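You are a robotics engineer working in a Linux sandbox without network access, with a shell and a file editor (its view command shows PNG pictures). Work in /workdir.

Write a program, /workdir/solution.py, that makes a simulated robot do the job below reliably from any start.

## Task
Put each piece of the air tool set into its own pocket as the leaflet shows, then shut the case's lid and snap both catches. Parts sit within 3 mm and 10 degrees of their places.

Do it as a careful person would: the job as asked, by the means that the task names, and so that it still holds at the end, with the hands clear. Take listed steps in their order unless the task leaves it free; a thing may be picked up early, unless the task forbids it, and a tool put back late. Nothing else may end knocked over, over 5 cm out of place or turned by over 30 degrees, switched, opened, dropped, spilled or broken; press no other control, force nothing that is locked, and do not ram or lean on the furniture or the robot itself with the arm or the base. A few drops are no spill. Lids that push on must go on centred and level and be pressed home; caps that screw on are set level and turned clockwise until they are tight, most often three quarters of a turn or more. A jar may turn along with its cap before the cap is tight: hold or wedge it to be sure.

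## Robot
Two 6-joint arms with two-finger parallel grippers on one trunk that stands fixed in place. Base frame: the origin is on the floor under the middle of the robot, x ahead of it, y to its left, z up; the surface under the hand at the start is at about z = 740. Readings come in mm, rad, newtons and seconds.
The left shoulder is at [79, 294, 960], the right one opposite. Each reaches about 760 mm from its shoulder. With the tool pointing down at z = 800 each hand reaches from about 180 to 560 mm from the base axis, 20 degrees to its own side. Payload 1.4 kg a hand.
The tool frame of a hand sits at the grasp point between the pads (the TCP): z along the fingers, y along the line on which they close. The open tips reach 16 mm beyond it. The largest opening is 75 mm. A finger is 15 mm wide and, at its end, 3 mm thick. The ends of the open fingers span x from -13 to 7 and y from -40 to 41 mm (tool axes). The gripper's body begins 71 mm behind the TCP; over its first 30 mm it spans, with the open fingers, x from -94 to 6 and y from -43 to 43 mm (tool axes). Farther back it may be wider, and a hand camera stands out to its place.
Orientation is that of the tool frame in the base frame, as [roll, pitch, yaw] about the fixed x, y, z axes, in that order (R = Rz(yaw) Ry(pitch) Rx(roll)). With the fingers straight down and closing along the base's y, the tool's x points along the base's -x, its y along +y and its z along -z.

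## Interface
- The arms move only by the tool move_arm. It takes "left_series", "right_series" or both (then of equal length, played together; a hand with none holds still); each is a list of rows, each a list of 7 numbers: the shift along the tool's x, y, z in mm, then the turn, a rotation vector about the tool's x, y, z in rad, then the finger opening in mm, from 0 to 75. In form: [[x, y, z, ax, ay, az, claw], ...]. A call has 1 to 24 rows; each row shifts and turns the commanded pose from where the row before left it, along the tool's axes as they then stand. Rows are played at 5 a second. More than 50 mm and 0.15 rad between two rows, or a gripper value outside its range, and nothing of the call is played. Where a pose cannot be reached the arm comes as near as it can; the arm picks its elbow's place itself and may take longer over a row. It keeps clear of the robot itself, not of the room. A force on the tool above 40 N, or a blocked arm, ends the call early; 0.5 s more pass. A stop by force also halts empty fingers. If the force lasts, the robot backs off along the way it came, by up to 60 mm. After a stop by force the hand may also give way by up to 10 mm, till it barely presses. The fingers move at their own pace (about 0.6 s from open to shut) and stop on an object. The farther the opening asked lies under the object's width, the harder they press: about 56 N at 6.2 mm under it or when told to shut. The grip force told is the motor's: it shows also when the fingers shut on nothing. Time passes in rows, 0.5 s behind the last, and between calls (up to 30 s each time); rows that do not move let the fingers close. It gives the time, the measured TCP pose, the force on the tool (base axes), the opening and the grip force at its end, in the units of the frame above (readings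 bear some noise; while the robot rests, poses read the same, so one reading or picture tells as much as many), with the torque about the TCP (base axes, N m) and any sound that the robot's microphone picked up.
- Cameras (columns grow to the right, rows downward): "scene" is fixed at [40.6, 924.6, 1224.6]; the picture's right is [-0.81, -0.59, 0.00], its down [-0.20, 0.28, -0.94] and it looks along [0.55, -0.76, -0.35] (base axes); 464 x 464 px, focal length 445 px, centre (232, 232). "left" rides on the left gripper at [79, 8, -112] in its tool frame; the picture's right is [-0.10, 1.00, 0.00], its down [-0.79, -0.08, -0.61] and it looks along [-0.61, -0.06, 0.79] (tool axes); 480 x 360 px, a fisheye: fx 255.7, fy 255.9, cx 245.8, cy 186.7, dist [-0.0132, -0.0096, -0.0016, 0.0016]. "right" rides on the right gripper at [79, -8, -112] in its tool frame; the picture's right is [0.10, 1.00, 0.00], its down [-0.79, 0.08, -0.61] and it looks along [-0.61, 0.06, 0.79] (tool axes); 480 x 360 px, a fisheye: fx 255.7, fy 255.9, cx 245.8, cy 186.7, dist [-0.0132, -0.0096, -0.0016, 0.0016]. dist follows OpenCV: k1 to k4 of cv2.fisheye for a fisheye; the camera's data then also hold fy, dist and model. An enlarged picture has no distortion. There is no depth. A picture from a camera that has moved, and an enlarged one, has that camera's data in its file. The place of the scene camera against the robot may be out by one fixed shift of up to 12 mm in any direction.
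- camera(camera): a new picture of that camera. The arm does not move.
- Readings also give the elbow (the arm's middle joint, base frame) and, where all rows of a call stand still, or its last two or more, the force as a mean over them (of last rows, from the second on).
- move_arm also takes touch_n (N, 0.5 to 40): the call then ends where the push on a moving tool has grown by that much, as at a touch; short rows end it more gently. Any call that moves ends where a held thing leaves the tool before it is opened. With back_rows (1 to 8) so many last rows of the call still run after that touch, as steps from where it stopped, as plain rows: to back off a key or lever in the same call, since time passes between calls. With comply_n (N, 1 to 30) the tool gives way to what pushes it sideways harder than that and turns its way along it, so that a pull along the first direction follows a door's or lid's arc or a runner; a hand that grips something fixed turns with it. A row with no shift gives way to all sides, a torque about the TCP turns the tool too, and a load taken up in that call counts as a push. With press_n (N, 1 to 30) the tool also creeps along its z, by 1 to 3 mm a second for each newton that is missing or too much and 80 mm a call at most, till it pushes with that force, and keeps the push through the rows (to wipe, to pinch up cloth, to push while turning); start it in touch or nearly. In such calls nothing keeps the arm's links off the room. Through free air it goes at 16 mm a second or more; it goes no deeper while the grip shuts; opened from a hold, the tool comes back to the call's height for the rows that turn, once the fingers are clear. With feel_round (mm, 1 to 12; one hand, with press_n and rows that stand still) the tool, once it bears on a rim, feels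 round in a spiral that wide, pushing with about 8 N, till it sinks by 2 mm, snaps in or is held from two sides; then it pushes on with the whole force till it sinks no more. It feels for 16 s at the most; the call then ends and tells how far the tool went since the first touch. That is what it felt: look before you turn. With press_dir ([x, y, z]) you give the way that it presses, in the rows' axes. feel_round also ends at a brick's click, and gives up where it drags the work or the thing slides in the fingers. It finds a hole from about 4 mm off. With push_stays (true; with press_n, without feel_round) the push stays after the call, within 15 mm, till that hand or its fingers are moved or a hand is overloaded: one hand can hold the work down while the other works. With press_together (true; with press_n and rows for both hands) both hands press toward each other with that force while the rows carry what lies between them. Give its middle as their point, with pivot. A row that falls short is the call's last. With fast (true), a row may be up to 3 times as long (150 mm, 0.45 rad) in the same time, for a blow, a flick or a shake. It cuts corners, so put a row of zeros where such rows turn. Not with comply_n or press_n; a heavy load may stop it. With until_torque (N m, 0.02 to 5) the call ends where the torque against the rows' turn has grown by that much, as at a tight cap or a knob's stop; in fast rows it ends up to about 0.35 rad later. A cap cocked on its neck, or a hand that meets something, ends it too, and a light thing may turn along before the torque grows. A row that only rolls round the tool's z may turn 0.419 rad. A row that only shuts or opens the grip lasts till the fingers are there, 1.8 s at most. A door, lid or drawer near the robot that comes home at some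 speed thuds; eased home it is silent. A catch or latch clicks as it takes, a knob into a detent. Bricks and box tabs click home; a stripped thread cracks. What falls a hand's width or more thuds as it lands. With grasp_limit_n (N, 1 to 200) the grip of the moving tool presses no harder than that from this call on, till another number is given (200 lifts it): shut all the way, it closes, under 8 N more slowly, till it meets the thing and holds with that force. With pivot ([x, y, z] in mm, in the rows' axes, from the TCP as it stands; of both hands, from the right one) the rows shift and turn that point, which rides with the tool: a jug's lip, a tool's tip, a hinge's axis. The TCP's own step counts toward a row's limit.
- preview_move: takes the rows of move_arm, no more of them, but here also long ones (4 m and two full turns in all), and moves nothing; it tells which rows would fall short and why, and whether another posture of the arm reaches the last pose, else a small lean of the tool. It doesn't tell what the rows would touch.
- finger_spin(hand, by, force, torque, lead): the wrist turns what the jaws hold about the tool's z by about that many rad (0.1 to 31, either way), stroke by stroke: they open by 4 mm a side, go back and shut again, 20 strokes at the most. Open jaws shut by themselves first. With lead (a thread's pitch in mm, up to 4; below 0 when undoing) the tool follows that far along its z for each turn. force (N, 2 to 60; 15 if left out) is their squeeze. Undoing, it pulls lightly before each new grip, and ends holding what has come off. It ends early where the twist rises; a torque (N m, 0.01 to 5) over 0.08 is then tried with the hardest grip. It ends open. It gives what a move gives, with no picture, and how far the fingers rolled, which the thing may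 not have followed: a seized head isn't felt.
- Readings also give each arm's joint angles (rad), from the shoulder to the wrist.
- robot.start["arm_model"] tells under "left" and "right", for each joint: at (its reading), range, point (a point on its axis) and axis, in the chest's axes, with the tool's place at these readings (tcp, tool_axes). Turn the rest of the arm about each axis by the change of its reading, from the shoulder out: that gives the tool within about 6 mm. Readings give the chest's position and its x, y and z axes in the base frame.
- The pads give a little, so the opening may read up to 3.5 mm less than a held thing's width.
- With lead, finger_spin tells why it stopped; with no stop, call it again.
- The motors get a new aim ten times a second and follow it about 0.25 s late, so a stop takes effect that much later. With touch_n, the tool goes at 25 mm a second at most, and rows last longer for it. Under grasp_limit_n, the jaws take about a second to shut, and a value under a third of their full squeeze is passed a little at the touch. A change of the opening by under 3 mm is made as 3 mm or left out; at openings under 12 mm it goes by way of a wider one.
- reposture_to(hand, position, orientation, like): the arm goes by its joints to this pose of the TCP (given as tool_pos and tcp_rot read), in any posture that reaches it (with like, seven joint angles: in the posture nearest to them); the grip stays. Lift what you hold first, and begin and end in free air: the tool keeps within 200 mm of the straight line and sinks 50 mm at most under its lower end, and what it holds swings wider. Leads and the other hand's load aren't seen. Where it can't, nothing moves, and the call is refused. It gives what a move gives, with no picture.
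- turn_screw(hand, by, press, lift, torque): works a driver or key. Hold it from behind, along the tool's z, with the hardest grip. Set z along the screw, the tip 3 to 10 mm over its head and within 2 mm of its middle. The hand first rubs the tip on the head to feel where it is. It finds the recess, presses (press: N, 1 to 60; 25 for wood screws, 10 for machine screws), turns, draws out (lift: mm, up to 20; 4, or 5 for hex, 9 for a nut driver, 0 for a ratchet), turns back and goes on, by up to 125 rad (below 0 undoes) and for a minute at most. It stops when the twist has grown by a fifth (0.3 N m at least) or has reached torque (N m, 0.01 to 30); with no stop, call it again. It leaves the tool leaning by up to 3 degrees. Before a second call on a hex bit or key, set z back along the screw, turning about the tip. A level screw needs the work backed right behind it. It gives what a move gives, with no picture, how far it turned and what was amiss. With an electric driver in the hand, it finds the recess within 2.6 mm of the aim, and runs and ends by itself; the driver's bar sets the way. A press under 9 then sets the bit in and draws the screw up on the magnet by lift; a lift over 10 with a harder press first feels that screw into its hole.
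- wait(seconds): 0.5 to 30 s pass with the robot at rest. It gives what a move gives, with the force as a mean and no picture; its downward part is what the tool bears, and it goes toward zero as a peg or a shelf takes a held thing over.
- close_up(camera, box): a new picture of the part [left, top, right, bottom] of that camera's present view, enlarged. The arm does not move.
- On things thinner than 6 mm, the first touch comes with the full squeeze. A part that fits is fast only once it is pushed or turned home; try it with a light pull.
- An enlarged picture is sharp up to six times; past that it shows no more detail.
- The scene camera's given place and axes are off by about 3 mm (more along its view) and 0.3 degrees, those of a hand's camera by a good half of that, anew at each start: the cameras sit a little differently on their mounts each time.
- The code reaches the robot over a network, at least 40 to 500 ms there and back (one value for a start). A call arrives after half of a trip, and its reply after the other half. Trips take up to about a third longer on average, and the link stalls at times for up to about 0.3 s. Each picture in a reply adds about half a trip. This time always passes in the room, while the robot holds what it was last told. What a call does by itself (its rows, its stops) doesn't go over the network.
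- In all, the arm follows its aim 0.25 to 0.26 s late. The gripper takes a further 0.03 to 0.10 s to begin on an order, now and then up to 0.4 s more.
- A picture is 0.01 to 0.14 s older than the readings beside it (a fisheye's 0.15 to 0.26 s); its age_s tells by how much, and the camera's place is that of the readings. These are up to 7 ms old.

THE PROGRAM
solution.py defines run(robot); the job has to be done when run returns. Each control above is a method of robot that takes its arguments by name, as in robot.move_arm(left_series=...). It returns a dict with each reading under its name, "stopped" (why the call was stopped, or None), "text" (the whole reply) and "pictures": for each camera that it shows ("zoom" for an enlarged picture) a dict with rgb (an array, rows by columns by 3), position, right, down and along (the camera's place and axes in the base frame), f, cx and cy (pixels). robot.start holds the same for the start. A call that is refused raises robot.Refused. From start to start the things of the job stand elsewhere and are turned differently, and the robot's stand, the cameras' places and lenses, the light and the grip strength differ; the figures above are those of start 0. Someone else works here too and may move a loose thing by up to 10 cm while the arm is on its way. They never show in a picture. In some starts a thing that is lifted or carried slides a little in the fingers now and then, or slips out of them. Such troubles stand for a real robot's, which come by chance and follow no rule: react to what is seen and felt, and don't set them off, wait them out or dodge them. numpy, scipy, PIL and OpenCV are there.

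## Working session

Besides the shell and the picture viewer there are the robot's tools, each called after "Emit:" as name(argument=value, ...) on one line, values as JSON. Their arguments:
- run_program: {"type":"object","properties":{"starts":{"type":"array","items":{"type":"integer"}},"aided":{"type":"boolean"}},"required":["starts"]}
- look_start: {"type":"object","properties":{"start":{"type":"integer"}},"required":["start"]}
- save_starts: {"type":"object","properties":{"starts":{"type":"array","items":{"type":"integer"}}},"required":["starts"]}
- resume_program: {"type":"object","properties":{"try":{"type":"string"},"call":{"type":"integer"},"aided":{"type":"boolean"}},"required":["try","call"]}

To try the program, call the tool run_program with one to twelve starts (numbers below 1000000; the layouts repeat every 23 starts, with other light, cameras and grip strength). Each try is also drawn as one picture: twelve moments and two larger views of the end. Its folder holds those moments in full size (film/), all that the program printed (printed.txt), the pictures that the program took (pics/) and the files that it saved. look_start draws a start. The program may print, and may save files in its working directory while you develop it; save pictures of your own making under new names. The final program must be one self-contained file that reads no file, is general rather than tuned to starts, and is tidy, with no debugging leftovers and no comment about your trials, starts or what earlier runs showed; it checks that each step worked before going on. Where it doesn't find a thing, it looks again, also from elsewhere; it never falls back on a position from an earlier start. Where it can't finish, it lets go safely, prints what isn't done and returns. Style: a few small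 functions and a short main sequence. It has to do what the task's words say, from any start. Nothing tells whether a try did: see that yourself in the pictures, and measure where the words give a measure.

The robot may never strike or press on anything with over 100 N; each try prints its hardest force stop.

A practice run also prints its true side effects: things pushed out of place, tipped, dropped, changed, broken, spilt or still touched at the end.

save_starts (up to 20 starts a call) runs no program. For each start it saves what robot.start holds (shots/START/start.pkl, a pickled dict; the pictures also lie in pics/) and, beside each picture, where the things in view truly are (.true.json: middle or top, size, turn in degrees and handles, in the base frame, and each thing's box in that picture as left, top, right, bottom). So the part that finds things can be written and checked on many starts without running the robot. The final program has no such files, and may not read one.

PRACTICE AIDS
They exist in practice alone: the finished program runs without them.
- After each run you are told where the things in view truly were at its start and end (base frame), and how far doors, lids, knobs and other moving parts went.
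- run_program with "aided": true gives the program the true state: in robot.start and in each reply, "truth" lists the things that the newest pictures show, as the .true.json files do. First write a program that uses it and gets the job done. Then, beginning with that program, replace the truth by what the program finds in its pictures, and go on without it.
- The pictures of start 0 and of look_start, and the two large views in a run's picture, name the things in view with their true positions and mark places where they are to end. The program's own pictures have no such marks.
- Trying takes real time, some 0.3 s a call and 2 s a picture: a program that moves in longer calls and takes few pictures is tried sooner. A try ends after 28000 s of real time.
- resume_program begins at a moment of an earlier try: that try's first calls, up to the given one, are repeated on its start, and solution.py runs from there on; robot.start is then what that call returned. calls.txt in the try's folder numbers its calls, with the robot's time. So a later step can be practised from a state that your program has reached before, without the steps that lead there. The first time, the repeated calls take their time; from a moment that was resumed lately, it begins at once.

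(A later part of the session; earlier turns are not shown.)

Emit:
run_program(starts=[70,87,38,63,29,42,44,62,27,31,36,43], aided=true)

```text
start 70: the program ran to its end; ended at 1280 s after 517 calls; force stops 0; side effects: none; picture: runs/055_start70/film.png
truly, at the start (base frame, mm): blow gun middle [652.0, 335.0, 751.0], turned 128.0 degrees; dial gauge middle [663.0, -10.0, 752.0], turned -78.0 degrees; thread tape roll middle [521.0, -217.0, 749.0], turned -163.0 degrees; tire chuck middle [369.0, 268.0, 749.0], turned -107.0 degrees; quick coupler middle [625.0, -122.0, 762.0], turned 101.0 degrees; hex reducer middle [561.0, -404.0, 755.0], turned -12.0 degrees; quick coupler middle [622.0, -395.0, 762.0], turned -26.0 degrees; hex reducer middle [346.0, -238.0, 755.0], turned 37.0 degrees; steel nipple middle [605.0, -195.0, 760.0], turned -5.0 degrees; steel nipple middle [354.0, 47.0, 760.0], turned 75.0 degrees; steel nipple middle [373.0, -100.0, 760.0], turned -105.0 degrees; tee connector middle [652.0, 494.0, 748.0], turned -143.0 degrees; elbow connector middle [446.0, 402.0, 748.0], turned -1.0 degrees; straight connector middle [492.0, 334.0, 748.0], turned -88.0 degrees; left case catch middle [396.0, 135.0, 757.0], turned to 60.0 degrees (shut 0.0, open 60.0); air tool case middle [502.0, 50.0, 752.0], turned -90.0 degrees
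truly, at the end (base frame, mm): blow gun middle [524.0, 117.0, 766.0], turned -90.0 degrees; dial gauge middle [531.0, 14.0, 766.0], turned -91.0 degrees; thread tape roll middle [541.0, -49.0, 767.0], turned -141.0 degrees; tire chuck middle [434.0, 126.0, 768.0], turned -90.0 degrees; quick coupler middle [485.0, -59.0, 770.0], turned 81.0 degrees; hex reducer middle [484.0, -20.0, 772.0], turned -30.0 degrees; quick coupler middle [437.0, -58.0, 770.0], turned 15.0 degrees; hex reducer middle [437.0, -20.0, 772.0], turned 90.0 degrees; steel nipple middle [451.0, 50.0, 774.0], turned 31.0 degrees; steel nipple middle [432.0, 19.0, 774.0], turned 92.0 degrees; steel nipple middle [470.0, 20.0, 774.0], turned -89.0 degrees; tee connector middle [513.0, 94.0, 767.0], turned -89.0 degrees; elbow connector middle [469.0, 90.0, 767.0], turned -90.0 degrees; straight connector middle [464.0, 152.0, 768.0], turned -89.0 degrees
truly, parts that move: left case catch turns from 0 (shut) to 60 (open) degrees: 60 at the start, 0.1 to 60 on the way, 0.1 at the end; right case catch turns from 0 (shut) to 60 (open) degrees: 60 at the start, 0.1 to 60 on the way, 0.1 at the end; clear case lid turns from 0 (shut) to 108 (open) degrees: 108 at the start, -0 to 108 on the way, -0 at the end
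>> Setback: an arm was stopped: stopped in row 17 (left hand): the held thing left the tool; the commanded pose is now the measured one.
>> The case is packed, shut and snapped.
real 1161.27 cpu 156.08 calls 517 pics 183

start 87: the program ran to its end; ended at 2801 s after 949 calls; force stops 0; side effects: none; picture: runs/055_start87/film.png
truly, at the start (base frame, mm): blow gun middle [640.0, 198.0, 751.0], turned 160.0 degrees; dial gauge middle [477.0, -320.0, 752.0], turned 169.0 degrees; thread tape roll middle [699.0, -529.0, 749.0], turned -137.0 degrees; tire chuck middle [433.0, 249.0, 749.0], turned -115.0 degrees; quick coupler middle [569.0, -427.0, 762.0], turned -65.0 degrees; hex reducer middle [350.0, -141.0, 755.0], turned 107.0 degrees; quick coupler middle [441.0, -439.0, 762.0], turned -74.0 degrees; hex reducer middle [692.0, -203.0, 755.0], turned 75.0 degrees; steel nipple middle [413.0, -250.0, 760.0], turned 54.0 degrees; steel nipple middle [363.0, -379.0, 760.0], turned 43.0 degrees; steel nipple middle [666.0, -341.0, 760.0], turned 174.0 degrees; tee connector middle [487.0, 140.0, 748.0], turned -8.0 degrees; elbow connector middle [394.0, 336.0, 748.0], turned -91.0 degrees; straight connector middle [414.0, 156.0, 748.0], turned 141.0 degrees; left case catch middle [396.0, 35.0, 757.0], turned to 60.0 degrees (shut 0.0, open 60.0); air tool case middle [501.0, -50.0, 752.0], turned -90.0 degrees
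truly, at the end (base frame, mm): blow gun middle [602.0, -291.0, 778.0], turned -152.0 degrees; dial gauge middle [449.0, -358.0, 752.0], turned -150.0 degrees; thread tape roll middle [699.0, -529.0, 749.0], turned -137.0 degrees; tire chuck middle [442.0, 26.0, 768.0], turned -91.0 degrees; quick coupler middle [569.0, -427.0, 762.0], turned -65.0 degrees; hex reducer middle [343.0, 305.0, 755.0], turned 151.0 degrees; quick coupler middle [441.0, -439.0, 762.0], turned -74.0 degrees; hex reducer middle [692.0, -203.0, 755.0], turned 75.0 degrees; steel nipple middle [413.0, -250.0, 760.0], turned 54.0 degrees; steel nipple middle [363.0, -379.0, 760.0], turned 43.0 degrees; steel nipple middle [348.0, -468.0, 760.0], turned -179.0 degrees; tee connector middle [521.0, -8.0, 767.0], turned -90.0 degrees; elbow connector middle [477.0, -12.0, 767.0], turned -90.0 degrees; straight connector middle [474.0, 51.0, 770.0], turned 92.0 degrees
truly, parts that move: left case catch turns from 0 (shut) to 60 (open) degrees: 60 at the start, 60 to 60 on the way, 60 at the end; right case catch turns from 0 (shut) to 60 (open) degrees: 60 at the start, 60 to 60 on the way, 60 at the end; clear case lid turns from 0 (shut) to 108 (open) degrees: 108 at the start, 15.1 to 108 on the way, 108 at the end
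>> Setback: the blow gun does not go into its pocket.
>> Setback: the case is not where it was.
>> Setback: the blow gun slipped out of the jaws.
>> Setback: the blow gun cannot be brought to its pocket.
>> Setback: the jaws missed the blow gun.
>> Setback: the blow gun cannot be brought to its pocket.
>> Setback: the blow gun cannot be brought to its pocket.
>> Not done: pack the blow gun, pack the steel nipple, pack the tape roll, pack the dial gauge, pack the hex reducer, pack the quick coupler, check the pockets, shut the lid, snap the left catch, snap the right catch
real 2328.17 cpu 993.14 calls 949 pics 400

start 38: the program ran to its end; ended at 950 s after 443 calls; force stops 0; side effects: none; picture: runs/055_start38/film.png
truly, at the start (base frame, mm): blow gun middle [503.0, 297.0, 751.0], turned 2.0 degrees; dial gauge middle [608.0, -124.0, 752.0], turned 177.0 degrees; thread tape roll middle [552.0, -255.0, 749.0], turned -174.0 degrees; tire chuck middle [363.0, 357.0, 749.0], turned -89.0 degrees; quick coupler middle [693.0, -180.0, 762.0], turned 2.0 degrees; hex reducer middle [428.0, -174.0, 755.0], turned -49.0 degrees; quick coupler middle [322.0, -196.0, 762.0], turned -160.0 degrees; hex reducer middle [375.0, -156.0, 755.0], turned -108.0 degrees; steel nipple middle [453.0, -305.0, 760.0], turned 83.0 degrees; steel nipple middle [362.0, -244.0, 760.0], turned -22.0 degrees; steel nipple middle [508.0, -357.0, 760.0], turned -74.0 degrees; tee connector middle [580.0, 384.0, 748.0], turned -62.0 degrees; elbow connector middle [293.0, 181.0, 748.0], turned -115.0 degrees; straight connector middle [462.0, 380.0, 748.0], turned 155.0 degrees; right case catch middle [346.0, -35.0, 757.0], turned to 60.0 degrees (shut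 0.0, open 60.0)
truly, at the end (base frame, mm): blow gun middle [484.0, 113.0, 766.0], turned -91.0 degrees; dial gauge middle [490.0, 11.0, 766.0], turned -91.0 degrees; thread tape roll middle [500.0, -52.0, 767.0], turned -174.0 degrees; tire chuck middle [391.0, 124.0, 768.0], turned -90.0 degrees; quick coupler middle [442.0, -62.0, 770.0], turned 22.0 degrees; hex reducer middle [442.0, -23.0, 772.0], turned -90.0 degrees; quick coupler middle [397.0, -61.0, 770.0], turned -100.0 degrees; hex reducer middle [396.0, -23.0, 772.0], turned -90.0 degrees; steel nipple middle [430.0, 16.0, 774.0], turned 151.0 degrees; steel nipple middle [393.0, 17.0, 774.0], turned 31.0 degrees; steel nipple middle [410.0, 47.0, 774.0], turned 30.0 degrees; tee connector middle [473.0, 91.0, 767.0], turned -90.0 degrees; elbow connector middle [429.0, 87.0, 767.0], turned -90.0 degrees; straight connector middle [424.0, 149.0, 768.0], turned 90.0 degrees
truly, parts that move: right case catch turns from 0 (shut) to 60 (open) degrees: 60 at the start, -0 to 60 on the way, -0 at the end; left case catch turns from 0 (shut) to 60 (open) degrees: 60 at the start, -0 to 60 on the way, -0 at the end; clear case lid turns from 0 (shut) to 108 (open) degrees: 108 at the start, -0 to 108 on the way, -0 at the end
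>> The case is packed, shut and snapped.
real 894.56 cpu 117.04 calls 443 pics 173

start 63: the program ran to its end; ended at 1187 s after 472 calls; force stops 0; side effects: none; picture: runs/055_start63/film.png
truly, at the start (base frame, mm): blow gun middle [532.0, 232.0, 751.0], turned 96.0 degrees; dial gauge middle [513.0, -433.0, 752.0], turned 55.0 degrees; thread tape roll middle [601.0, -117.0, 749.0], turned 53.0 degrees; tire chuck middle [392.0, 330.0, 749.0], turned -72.0 degrees; quick coupler middle [518.0, -281.0, 762.0], turned -110.0 degrees; hex reducer middle [251.0, -60.0, 755.0], turned 128.0 degrees; quick coupler middle [336.0, -228.0, 762.0], turned 162.0 degrees; hex reducer middle [276.0, -434.0, 755.0], turned -116.0 degrees; steel nipple middle [324.0, -298.0, 760.0], turned -51.0 degrees; steel nipple middle [299.0, -186.0, 760.0], turned -70.0 degrees; steel nipple middle [405.0, -393.0, 760.0], turned -165.0 degrees; tee connector middle [276.0, 378.0, 748.0], turned -81.0 degrees; elbow connector middle [334.0, 199.0, 748.0], turned 26.0 degrees; straight connector middle [260.0, 56.0, 748.0], turned 18.0 degrees; right case catch middle [296.0, -85.0, 757.0], turned to 60.0 degrees (shut 0.0, open 60.0); air tool case middle [402.0, 0.0, 752.0], turned -90.0 degrees
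truly, at the end (base frame, mm): blow gun middle [434.0, 63.0, 766.0], turned -91.0 degrees; dial gauge middle [437.0, -39.0, 766.0], turned -90.0 degrees; thread tape roll middle [447.0, -102.0, 767.0], turned 133.0 degrees; tire chuck middle [342.0, 74.0, 768.0], turned -91.0 degrees; quick coupler middle [389.0, -111.0, 770.0], turned -71.0 degrees; hex reducer middle [343.0, -71.0, 772.0], turned 150.0 degrees; quick coupler middle [342.0, -112.0, 770.0], turned -138.0 degrees; hex reducer middle [390.0, -72.0, 772.0], turned -91.0 degrees; steel nipple middle [359.0, -1.0, 774.0], turned 30.0 degrees; steel nipple middle [377.0, -33.0, 774.0], turned -31.0 degrees; steel nipple middle [340.0, -32.0, 774.0], turned -91.0 degrees; tee connector middle [421.0, 41.0, 767.0], turned -91.0 degrees; elbow connector middle [377.0, 37.0, 767.0], turned -90.0 degrees; straight connector middle [374.0, 99.0, 768.0], turned 90.0 degrees
truly, parts that move: right case catch turns from 0 (shut) to 60 (open) degrees: 60 at the start, -0 to 60 on the way, -0 at the end; left case catch turns from 0 (shut) to 60 (open) degrees: 60 at the start, 0 to 60 on the way, 0 at the end; clear case lid turns from 0 (shut) to 108 (open) degrees: 108 at the start, -0 to 108 on the way, -0 at the end
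>> The case is packed, shut and snapped.
real 1038.92 cpu 130.42 calls 472 pics 185

start 29: the program ran to its end; ended at 2470 s after 673 calls; force stops 0; side effects: none; picture: runs/055_start29/film.png
truly, at the start (base frame, mm): blow gun middle [536.0, 332.0, 751.0], turned -91.0 degrees; dial gauge middle [515.0, -217.0, 752.0], turned 17.0 degrees; thread tape roll middle [312.0, -278.0, 749.0], turned 111.0 degrees; tire chuck middle [305.0, 332.0, 749.0], turned -122.0 degrees; quick coupler middle [393.0, -267.0, 762.0], turned -136.0 degrees; hex reducer middle [612.0, -107.0, 755.0], turned -156.0 degrees; quick coupler middle [513.0, -296.0, 762.0], turned -78.0 degrees; hex reducer middle [574.0, -395.0, 755.0], turned -133.0 degrees; steel nipple middle [247.0, 104.0, 760.0], turned -113.0 degrees; steel nipple middle [451.0, -215.0, 760.0], turned 69.0 degrees; steel nipple middle [515.0, -120.0, 760.0], turned -40.0 degrees; tee connector middle [462.0, 446.0, 748.0], turned -54.0 degrees; elbow connector middle [490.0, 530.0, 748.0], turned -7.0 degrees; straight connector middle [433.0, 304.0, 748.0], turned 123.0 degrees; left case catch middle [296.0, 135.0, 757.0], turned to 60.0 degrees (shut 0.0, open 60.0); air tool case middle [402.0, 50.0, 752.0], turned -90.0 degrees
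truly, at the end (base frame, mm): blow gun middle [434.0, 114.0, 766.0], turned -91.0 degrees; dial gauge middle [515.0, -217.0, 752.0], turned 17.0 degrees; thread tape roll middle [312.0, -278.0, 749.0], turned 111.0 degrees; tire chuck middle [341.0, 124.0, 768.0], turned -91.0 degrees; quick coupler middle [393.0, -267.0, 762.0], turned -136.0 degrees; hex reducer middle [612.0, -107.0, 755.0], turned -156.0 degrees; quick coupler middle [513.0, -296.0, 762.0], turned -78.0 degrees; hex reducer middle [574.0, -395.0, 755.0], turned -133.0 degrees; steel nipple middle [340.0, 18.0, 774.0], turned -34.0 degrees; steel nipple middle [378.0, 18.0, 774.0], turned 89.0 degrees; steel nipple middle [355.0, 15.0, 772.0], turned -38.0 degrees; tee connector middle [421.0, 91.0, 767.0], turned -88.0 degrees; elbow connector middle [377.0, 87.0, 767.0], turned -91.0 degrees; straight connector middle [374.0, 149.0, 768.0], turned 89.0 degrees; right case catch middle [294.0, -33.0, 757.0], turned to 60.0 degrees (shut 0.0, open 60.0); air tool case middle [400.0, 50.0, 752.0], turned -91.0 degrees
truly, parts that move: left case catch turns from 0 (shut) to 60 (open) degrees: 60 at the start, 60 to 60 on the way, 60 at the end; right case catch turns from 0 (shut) to 60 (open) degrees: 60 at the start, 60 to 60 on the way, 60 at the end; clear case lid turns from 0 (shut) to 108 (open) degrees: 108 at the start, 16.4 to 108 on the way, 108 at the end
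>> Setback: the jaws missed the steel nipple.
>> Setback: the jaws missed the steel nipple.
>> Setback: the jaws missed the steel nipple.
KeyboardInterrupt: BUDGET
real 2340.74 cpu 1113.65 calls 673 pics 295

start 42: the program ran to its end; ended at 1038 s after 485 calls; force stops 0; side effects: none; picture: runs/055_start42/film.png
truly, at the start (base frame, mm): blow gun middle [671.0, 312.0, 751.0], turned -102.0 degrees; dial gauge middle [727.0, -107.0, 752.0], turned -19.0 degrees; thread tape roll middle [599.0, -257.0, 749.0], turned 152.0 degrees; tire chuck middle [465.0, 335.0, 749.0], turned -99.0 degrees; quick coupler middle [428.0, -299.0, 762.0], turned 84.0 degrees; hex reducer middle [421.0, 12.0, 755.0], turned -112.0 degrees; quick coupler middle [492.0, -426.0, 762.0], turned 145.0 degrees; hex reducer middle [482.0, -290.0, 755.0], turned -138.0 degrees; steel nipple middle [419.0, -175.0, 760.0], turned -147.0 degrees; steel nipple middle [676.0, -189.0, 760.0], turned 16.0 degrees; steel nipple middle [580.0, -365.0, 760.0], turned -3.0 degrees; tee connector middle [442.0, 203.0, 748.0], turned -112.0 degrees; elbow connector middle [526.0, 299.0, 748.0], turned -150.0 degrees; straight connector middle [567.0, 374.0, 748.0], turned 86.0 degrees; right case catch middle [446.0, -85.0, 757.0], turned to 60.0 degrees (shut 0.0, open 60.0)
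truly, at the end (base frame, mm): blow gun middle [578.0, 66.0, 766.0], turned -90.0 degrees; dial gauge middle [583.0, -37.0, 766.0], turned -90.0 degrees; thread tape roll middle [595.0, -100.0, 767.0], turned 174.0 degrees; tire chuck middle [485.0, 73.0, 768.0], turned -90.0 degrees; quick coupler middle [488.0, -111.0, 770.0], turned 104.0 degrees; hex reducer middle [489.0, -70.0, 772.0], turned -149.0 degrees; quick coupler middle [536.0, -111.0, 770.0], turned -174.0 degrees; hex reducer middle [536.0, -71.0, 772.0], turned -148.0 degrees; steel nipple middle [485.0, -33.0, 774.0], turned -90.0 degrees; steel nipple middle [505.0, -1.0, 774.0], turned -30.0 degrees; steel nipple middle [524.0, -32.0, 774.0], turned -29.0 degrees; tee connector middle [567.0, 43.0, 767.0], turned -90.0 degrees; elbow connector middle [523.0, 37.0, 767.0], turned -90.0 degrees; straight connector middle [519.0, 98.0, 768.0], turned 90.0 degrees
truly, parts that move: right case catch turns from 0 (shut) to 60 (open) degrees: 60 at the start, -0 to 60 on the way, -0 at the end; left case catch turns from 0 (shut) to 60 (open) degrees: 60 at the start, -0 to 60 on the way, -0 at the end; clear case lid turns from 0 (shut) to 108 (open) degrees: 108 at the start, -0 to 108 on the way, -0 at the end
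>> The case is packed, shut and snapped.
real 997.94 cpu 137.12 calls 485 pics 180

start 44: the program ran to its end; ended at 1223 s after 582 calls; force stops 0; side effects: none; picture: runs/055_start44/film.png
truly, at the start (base frame, mm): blow gun middle [627.0, 319.0, 751.0], turned 39.0 degrees; dial gauge middle [564.0, -380.0, 752.0], turned 11.0 degrees; thread tape roll middle [502.0, -550.0, 749.0], turned -69.0 degrees; tire chuck middle [494.0, 192.0, 749.0], turned -128.0 degrees; quick coupler middle [760.0, -381.0, 762.0], turned 101.0 degrees; hex reducer middle [348.0, -230.0, 755.0], turned 43.0 degrees; quick coupler middle [373.0, -449.0, 762.0], turned 120.0 degrees; hex reducer middle [669.0, -199.0, 755.0], turned 35.0 degrees; steel nipple middle [399.0, -339.0, 760.0], turned -82.0 degrees; steel nipple middle [424.0, -413.0, 760.0], turned -174.0 degrees; steel nipple middle [693.0, -323.0, 760.0], turned -83.0 degrees; tee connector middle [405.0, 152.0, 748.0], turned 33.0 degrees; elbow connector middle [421.0, 289.0, 748.0], turned -1.0 degrees; straight connector middle [690.0, 82.0, 748.0], turned 96.0 degrees; left case catch middle [396.0, -15.0, 757.0], turned to 60.0 degrees (shut 0.0, open 60.0); air tool case middle [502.0, -100.0, 752.0], turned -90.0 degrees
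truly, at the end (base frame, mm): blow gun middle [532.0, -36.0, 766.0], turned -90.0 degrees; dial gauge middle [538.0, -136.0, 766.0], turned -89.0 degrees; thread tape roll middle [549.0, -200.0, 767.0], turned -48.0 degrees; tire chuck middle [441.0, -27.0, 768.0], turned -89.0 degrees; quick coupler middle [492.0, -212.0, 770.0], turned 115.0 degrees; hex reducer middle [491.0, -171.0, 772.0], turned 31.0 degrees; quick coupler middle [445.0, -212.0, 770.0], turned -139.0 degrees; hex reducer middle [444.0, -172.0, 772.0], turned -29.0 degrees; steel nipple middle [458.0, -103.0, 774.0], turned -89.0 degrees; steel nipple middle [440.0, -132.0, 774.0], turned -149.0 degrees; steel nipple middle [477.0, -133.0, 774.0], turned -91.0 degrees; tee connector middle [521.0, -58.0, 767.0], turned -87.0 degrees; elbow connector middle [476.0, -64.0, 767.0], turned -88.0 degrees; straight connector middle [471.0, -2.0, 768.0], turned 90.0 degrees
truly, parts that move: left case catch turns from 0 (shut) to 60 (open) degrees: 60 at the start, 0.1 to 60 on the way, 0.1 at the end; right case catch turns from 0 (shut) to 60 (open) degrees: 60 at the start, -0 to 60 on the way, -0 at the end; clear case lid turns from 0 (shut) to 108 (open) degrees: 108 at the start, -0 to 108 on the way, -0 at the end
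>> Setback: an arm was stopped: stopped in row 12 (left hand): the held thing left the tool; the commanded pose is now the measured one.
>> Setback: the hex reducer does not go into its pocket.
>> The case is packed, shut and snapped.
real 1165.75 cpu 156.34 calls 582 pics 214

start 62: the program ran to its end; ended at 1306 s after 617 calls; force stops 0; side effects: none; picture: runs/055_start62/film.png
truly, at the start (base frame, mm): blow gun middle [447.0, 197.0, 751.0], turned -3.0 degrees; dial gauge middle [460.0, -558.0, 752.0], turned 124.0 degrees; thread tape roll middle [312.0, -264.0, 749.0], turned -40.0 degrees; tire chuck middle [310.0, 255.0, 749.0], turned -83.0 degrees; quick coupler middle [368.0, -403.0, 762.0], turned 86.0 degrees; hex reducer middle [405.0, -248.0, 755.0], turned -69.0 degrees; quick coupler middle [254.0, -507.0, 762.0], turned 24.0 degrees; hex reducer middle [471.0, -296.0, 755.0], turned 158.0 degrees; steel nipple middle [260.0, -189.0, 760.0], turned 35.0 degrees; steel nipple middle [243.0, -343.0, 760.0], turned 51.0 degrees; steel nipple middle [460.0, -468.0, 760.0], turned -52.0 degrees; tee connector middle [634.0, 265.0, 748.0], turned 165.0 degrees; elbow connector middle [550.0, -98.0, 748.0], turned -101.0 degrees; straight connector middle [262.0, 161.0, 748.0], turned 177.0 degrees; left case catch middle [296.0, 35.0, 757.0], turned to 60.0 degrees (shut 0.0, open 60.0); right case catch middle [296.0, -135.0, 757.0], turned to 60.0 degrees (shut 0.0, open 60.0)
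truly, at the end (base frame, mm): blow gun middle [429.0, 15.0, 766.0], turned -91.0 degrees; dial gauge middle [434.0, -89.0, 766.0], turned -92.0 degrees; thread tape roll middle [444.0, -151.0, 767.0], turned 60.0 degrees; tire chuck middle [340.0, 24.0, 768.0], turned -90.0 degrees; quick coupler middle [388.0, -160.0, 770.0], turned 125.0 degrees; hex reducer middle [387.0, -121.0, 772.0], turned -90.0 degrees; quick coupler middle [340.0, -162.0, 770.0], turned 84.0 degrees; hex reducer middle [340.0, -121.0, 772.0], turned 150.0 degrees; steel nipple middle [374.0, -82.0, 774.0], turned 92.0 degrees; steel nipple middle [356.0, -51.0, 774.0], turned 150.0 degrees; steel nipple middle [337.0, -82.0, 774.0], turned 31.0 degrees; tee connector middle [419.0, -9.0, 767.0], turned -90.0 degrees; elbow connector middle [374.0, -12.0, 767.0], turned -91.0 degrees; straight connector middle [372.0, 49.0, 768.0], turned 90.0 degrees
truly, parts that move: left case catch turns from 0 (shut) to 60 (open) degrees: 60 at the start, -0 to 60 on the way, -0 at the end; right case catch turns from 0 (shut) to 60 (open) degrees: 60 at the start, -0 to 60 on the way, -0 at the end; clear case lid turns from 0 (shut) to 108 (open) degrees: 108 at the start, -0 to 108 on the way, -0 at the end
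>> Setback: the blow gun slipped out of the jaws.
>> The case is packed, shut and snapped.
real 1256.38 cpu 250.95 calls 617 pics 251

start 27: the program ran to its end; ended at 1148 s after 533 calls; force stops 0; side effects: none; picture: runs/055_start27/film.png
truly, at the start (base frame, mm): blow gun middle [560.0, 228.0, 751.0], turned 49.0 degrees; dial gauge middle [601.0, -367.0, 752.0], turned 155.0 degrees; thread tape roll middle [470.0, -383.0, 749.0], turned 88.0 degrees; tire chuck middle [456.0, 168.0, 749.0], turned -94.0 degrees; quick coupler middle [482.0, -496.0, 762.0], turned 143.0 degrees; hex reducer middle [535.0, -239.0, 755.0], turned -163.0 degrees; quick coupler middle [509.0, -326.0, 762.0], turned 123.0 degrees; hex reducer middle [431.0, -521.0, 755.0], turned 118.0 degrees; steel nipple middle [767.0, -345.0, 760.0], turned 16.0 degrees; steel nipple middle [337.0, -252.0, 760.0], turned -84.0 degrees; steel nipple middle [663.0, -253.0, 760.0], turned 88.0 degrees; tee connector middle [352.0, 88.0, 748.0], turned -48.0 degrees; elbow connector middle [481.0, 391.0, 748.0], turned -119.0 degrees; straight connector middle [369.0, 204.0, 748.0], turned -79.0 degrees; right case catch middle [396.0, -135.0, 757.0], turned to 60.0 degrees (shut 0.0, open 60.0)
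truly, at the end (base frame, mm): blow gun middle [534.0, 13.0, 766.0], turned -91.0 degrees; dial gauge middle [539.0, -89.0, 766.0], turned -93.0 degrees; thread tape roll middle [551.0, -152.0, 767.0], turned 107.0 degrees; tire chuck middle [440.0, 24.0, 770.0], turned -90.0 degrees; quick coupler middle [492.0, -162.0, 770.0], turned -136.0 degrees; hex reducer middle [446.0, -123.0, 772.0], turned -150.0 degrees; quick coupler middle [445.0, -162.0, 770.0], turned -163.0 degrees; hex reducer middle [493.0, -122.0, 772.0], turned 150.0 degrees; steel nipple middle [461.0, -53.0, 774.0], turned 150.0 degrees; steel nipple middle [479.0, -84.0, 774.0], turned -89.0 degrees; steel nipple middle [442.0, -84.0, 774.0], turned 147.0 degrees; tee connector middle [523.0, -9.0, 767.0], turned -90.0 degrees; elbow connector middle [479.0, -14.0, 767.0], turned -90.0 degrees; straight connector middle [474.0, 48.0, 768.0], turned -90.0 degrees
truly, parts that move: right case catch turns from 0 (shut) to 60 (open) degrees: 60 at the start, -0 to 60 on the way, -0 at the end; left case catch turns from 0 (shut) to 60 (open) degrees: 60 at the start, 0.1 to 60 on the way, 0.1 at the end; clear case lid turns from 0 (shut) to 108 (open) degrees: 108 at the start, -0 to 108 on the way, -0 at the end
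>> Setback: the quick coupler slipped out of the jaws.
>> Setback: the quick coupler slipped out of the jaws.
>> The case is packed, shut and snapped.
real 1124.36 cpu 200.04 calls 533 pics 207

start 31: the program ran to its end; ended at 1036 s after 509 calls; force stops 0; side effects: none; picture: runs/055_start31/film.png
truly, at the start (base frame, mm): blow gun middle [553.0, 285.0, 751.0], turned -152.0 degrees; dial gauge middle [602.0, -365.0, 752.0], turned 98.0 degrees; thread tape roll middle [408.0, -191.0, 749.0], turned -119.0 degrees; tire chuck middle [417.0, 337.0, 749.0], turned -137.0 degrees; quick coupler middle [320.0, -94.0, 762.0], turned 155.0 degrees; hex reducer middle [294.0, 104.0, 755.0], turned -74.0 degrees; quick coupler middle [379.0, -305.0, 762.0], turned 131.0 degrees; hex reducer middle [324.0, -266.0, 755.0], turned 36.0 degrees; steel nipple middle [677.0, -172.0, 760.0], turned 29.0 degrees; steel nipple middle [309.0, -378.0, 760.0], turned -53.0 degrees; steel nipple middle [525.0, -333.0, 760.0], turned 92.0 degrees; tee connector middle [415.0, 540.0, 748.0], turned 18.0 degrees; elbow connector middle [322.0, 234.0, 748.0], turned 53.0 degrees; straight connector middle [334.0, 446.0, 748.0], turned 26.0 degrees; left case catch middle [346.0, 135.0, 757.0], turned to 60.0 degrees (shut 0.0, open 60.0); air tool case middle [452.0, 50.0, 752.0], turned -90.0 degrees
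truly, at the end (base frame, mm): blow gun middle [485.0, 113.0, 766.0], turned -90.0 degrees; dial gauge middle [490.0, 11.0, 766.0], turned -92.0 degrees; thread tape roll middle [501.0, -51.0, 767.0], turned -138.0 degrees; tire chuck middle [392.0, 123.0, 768.0], turned -90.0 degrees; quick coupler middle [443.0, -62.0, 770.0], turned 156.0 degrees; hex reducer middle [443.0, -23.0, 772.0], turned -30.0 degrees; quick coupler middle [397.0, -61.0, 770.0], turned 131.0 degrees; hex reducer middle [396.0, -22.0, 772.0], turned -30.0 degrees; steel nipple middle [393.0, 17.0, 774.0], turned 92.0 degrees; steel nipple middle [410.0, 48.0, 774.0], turned 31.0 degrees; steel nipple middle [430.0, 16.0, 774.0], turned 151.0 degrees; tee connector middle [473.0, 92.0, 767.0], turned -90.0 degrees; elbow connector middle [430.0, 88.0, 767.0], turned -90.0 degrees; straight connector middle [426.0, 149.0, 768.0], turned -90.0 degrees
truly, parts that move: left case catch turns from 0 (shut) to 60 (open) degrees: 60 at the start, 0.1 to 60 on the way, 0.1 at the end; right case catch turns from 0 (shut) to 60 (open) degrees: 60 at the start, 0.1 to 60 on the way, 0.1 at the end; clear case lid turns from 0 (shut) to 108 (open) degrees: 108 at the start, -0 to 108 on the way, -0 at the end
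>> Setback: the blow gun does not go into its pocket.
>> The case is packed, shut and snapped.
real 977.72 cpu 129.68 calls 509 pics 202

start 36: the program ran to its end; ended at 1367 s after 615 calls; force stops 0; side effects: none; picture: runs/055_start36/film.png
truly, at the start (base frame, mm): blow gun middle [700.0, 273.0, 751.0], turned 144.0 degrees; dial gauge middle [469.0, -226.0, 752.0], turned -9.0 degrees; thread tape roll middle [623.0, -481.0, 749.0], turned 123.0 degrees; tire chuck middle [441.0, 254.0, 749.0], turned -129.0 degrees; quick coupler middle [448.0, -357.0, 762.0], turned -140.0 degrees; hex reducer middle [612.0, -201.0, 755.0], turned -118.0 degrees; quick coupler middle [553.0, -248.0, 762.0], turned 87.0 degrees; hex reducer middle [433.0, -460.0, 755.0], turned -176.0 degrees; steel nipple middle [578.0, -356.0, 760.0], turned -57.0 degrees; steel nipple middle [718.0, -228.0, 760.0], turned -136.0 degrees; steel nipple middle [701.0, -375.0, 760.0], turned -174.0 degrees; tee connector middle [574.0, 215.0, 748.0], turned 45.0 degrees; elbow connector middle [531.0, 306.0, 748.0], turned -85.0 degrees; straight connector middle [476.0, 365.0, 748.0], turned 33.0 degrees; left case catch middle [446.0, 85.0, 757.0], turned to 60.0 degrees (shut 0.0, open 60.0); right case catch middle [446.0, -85.0, 757.0], turned to 60.0 degrees (shut 0.0, open 60.0)
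truly, at the end (base frame, mm): blow gun middle [586.0, 62.0, 766.0], turned -90.0 degrees; dial gauge middle [589.0, -39.0, 766.0], turned -90.0 degrees; thread tape roll middle [602.0, -102.0, 767.0], turned 170.0 degrees; tire chuck middle [494.0, 71.0, 768.0], turned -91.0 degrees; quick coupler middle [542.0, -112.0, 770.0], turned -100.0 degrees; hex reducer middle [496.0, -73.0, 772.0], turned -150.0 degrees; quick coupler middle [495.0, -112.0, 770.0], turned 107.0 degrees; hex reducer middle [542.0, -73.0, 772.0], turned -151.0 degrees; steel nipple middle [492.0, -33.0, 774.0], turned 30.0 degrees; steel nipple middle [510.0, -3.0, 774.0], turned -89.0 degrees; steel nipple middle [530.0, -34.0, 774.0], turned -92.0 degrees; tee connector middle [575.0, 41.0, 767.0], turned -90.0 degrees; elbow connector middle [531.0, 36.0, 767.0], turned -90.0 degrees; straight connector middle [526.0, 98.0, 768.0], turned 90.0 degrees
truly, parts that move: left case catch turns from 0 (shut) to 60 (open) degrees: 60 at the start, 0.1 to 60 on the way, 0.1 at the end; right case catch turns from 0 (shut) to 60 (open) degrees: 60 at the start, -0 to 60 on the way, -0 at the end; clear case lid turns from 0 (shut) to 108 (open) degrees: 108 at the start, -0 to 108 on the way, -0 at the end
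>> Setback: the tire chuck does not go into its pocket.
>> Setback: the jaws missed the tire chuck.
>> The case is packed, shut and snapped.
real 1159.07 cpu 166.62 calls 615 pics 242

start 43: the program ran to its end; ended at 1037 s after 463 calls; force stops 0; side effects: none; picture: runs/055_start43/film.png
truly, at the start (base frame, mm): blow gun middle [552.0, 285.0, 751.0], turned -11.0 degrees; dial gauge middle [325.0, -298.0, 752.0], turned -125.0 degrees; thread tape roll middle [510.0, -396.0, 749.0], turned 169.0 degrees; tire chuck middle [428.0, 178.0, 749.0], turned -99.0 degrees; quick coupler middle [649.0, -18.0, 762.0], turned 134.0 degrees; hex reducer middle [565.0, -533.0, 755.0], turned -175.0 degrees; quick coupler middle [475.0, -256.0, 762.0], turned -120.0 degrees; hex reducer middle [582.0, -391.0, 755.0], turned -119.0 degrees; steel nipple middle [417.0, -397.0, 760.0], turned -140.0 degrees; steel nipple middle [404.0, -261.0, 760.0], turned 125.0 degrees; steel nipple middle [407.0, -339.0, 760.0], turned 167.0 degrees; tee connector middle [379.0, 298.0, 748.0], turned 24.0 degrees; elbow connector middle [573.0, 147.0, 748.0], turned 176.0 degrees; straight connector middle [333.0, 134.0, 748.0], turned -20.0 degrees; left case catch middle [346.0, 35.0, 757.0], turned to 60.0 degrees (shut 0.0, open 60.0); air tool case middle [451.0, -50.0, 752.0], turned -90.0 degrees
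truly, at the end (base frame, mm): blow gun middle [485.0, 13.0, 766.0], turned -90.0 degrees; dial gauge middle [490.0, -88.0, 766.0], turned -90.0 degrees; thread tape roll middle [500.0, -153.0, 767.0], turned -170.0 degrees; tire chuck middle [393.0, 23.0, 768.0], turned -90.0 degrees; quick coupler middle [396.0, -161.0, 770.0], turned 134.0 degrees; hex reducer middle [443.0, -123.0, 772.0], turned -150.0 degrees; quick coupler middle [442.0, -163.0, 770.0], turned -139.0 degrees; hex reducer middle [396.0, -123.0, 772.0], turned -150.0 degrees; steel nipple middle [411.0, -53.0, 774.0], turned -90.0 degrees; steel nipple middle [430.0, -84.0, 774.0], turned 91.0 degrees; steel nipple middle [392.0, -84.0, 774.0], turned 150.0 degrees; tee connector middle [473.0, -9.0, 767.0], turned -90.0 degrees; elbow connector middle [431.0, -15.0, 767.0], turned -90.0 degrees; straight connector middle [426.0, 48.0, 768.0], turned -90.0 degrees
truly, parts that move: left case catch turns from 0 (shut) to 60 (open) degrees: 60 at the start, -0 to 60 on the way, -0 at the end; right case catch turns from 0 (shut) to 60 (open) degrees: 60 at the start, -0 to 60 on the way, -0 at the end; clear case lid turns from 0 (shut) to 108 (open) degrees: 108 at the start, -0 to 108 on the way, -0 at the end
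>> The case is packed, shut and snapped.
real 974.08 cpu 122.23 calls 463 pics 181
```

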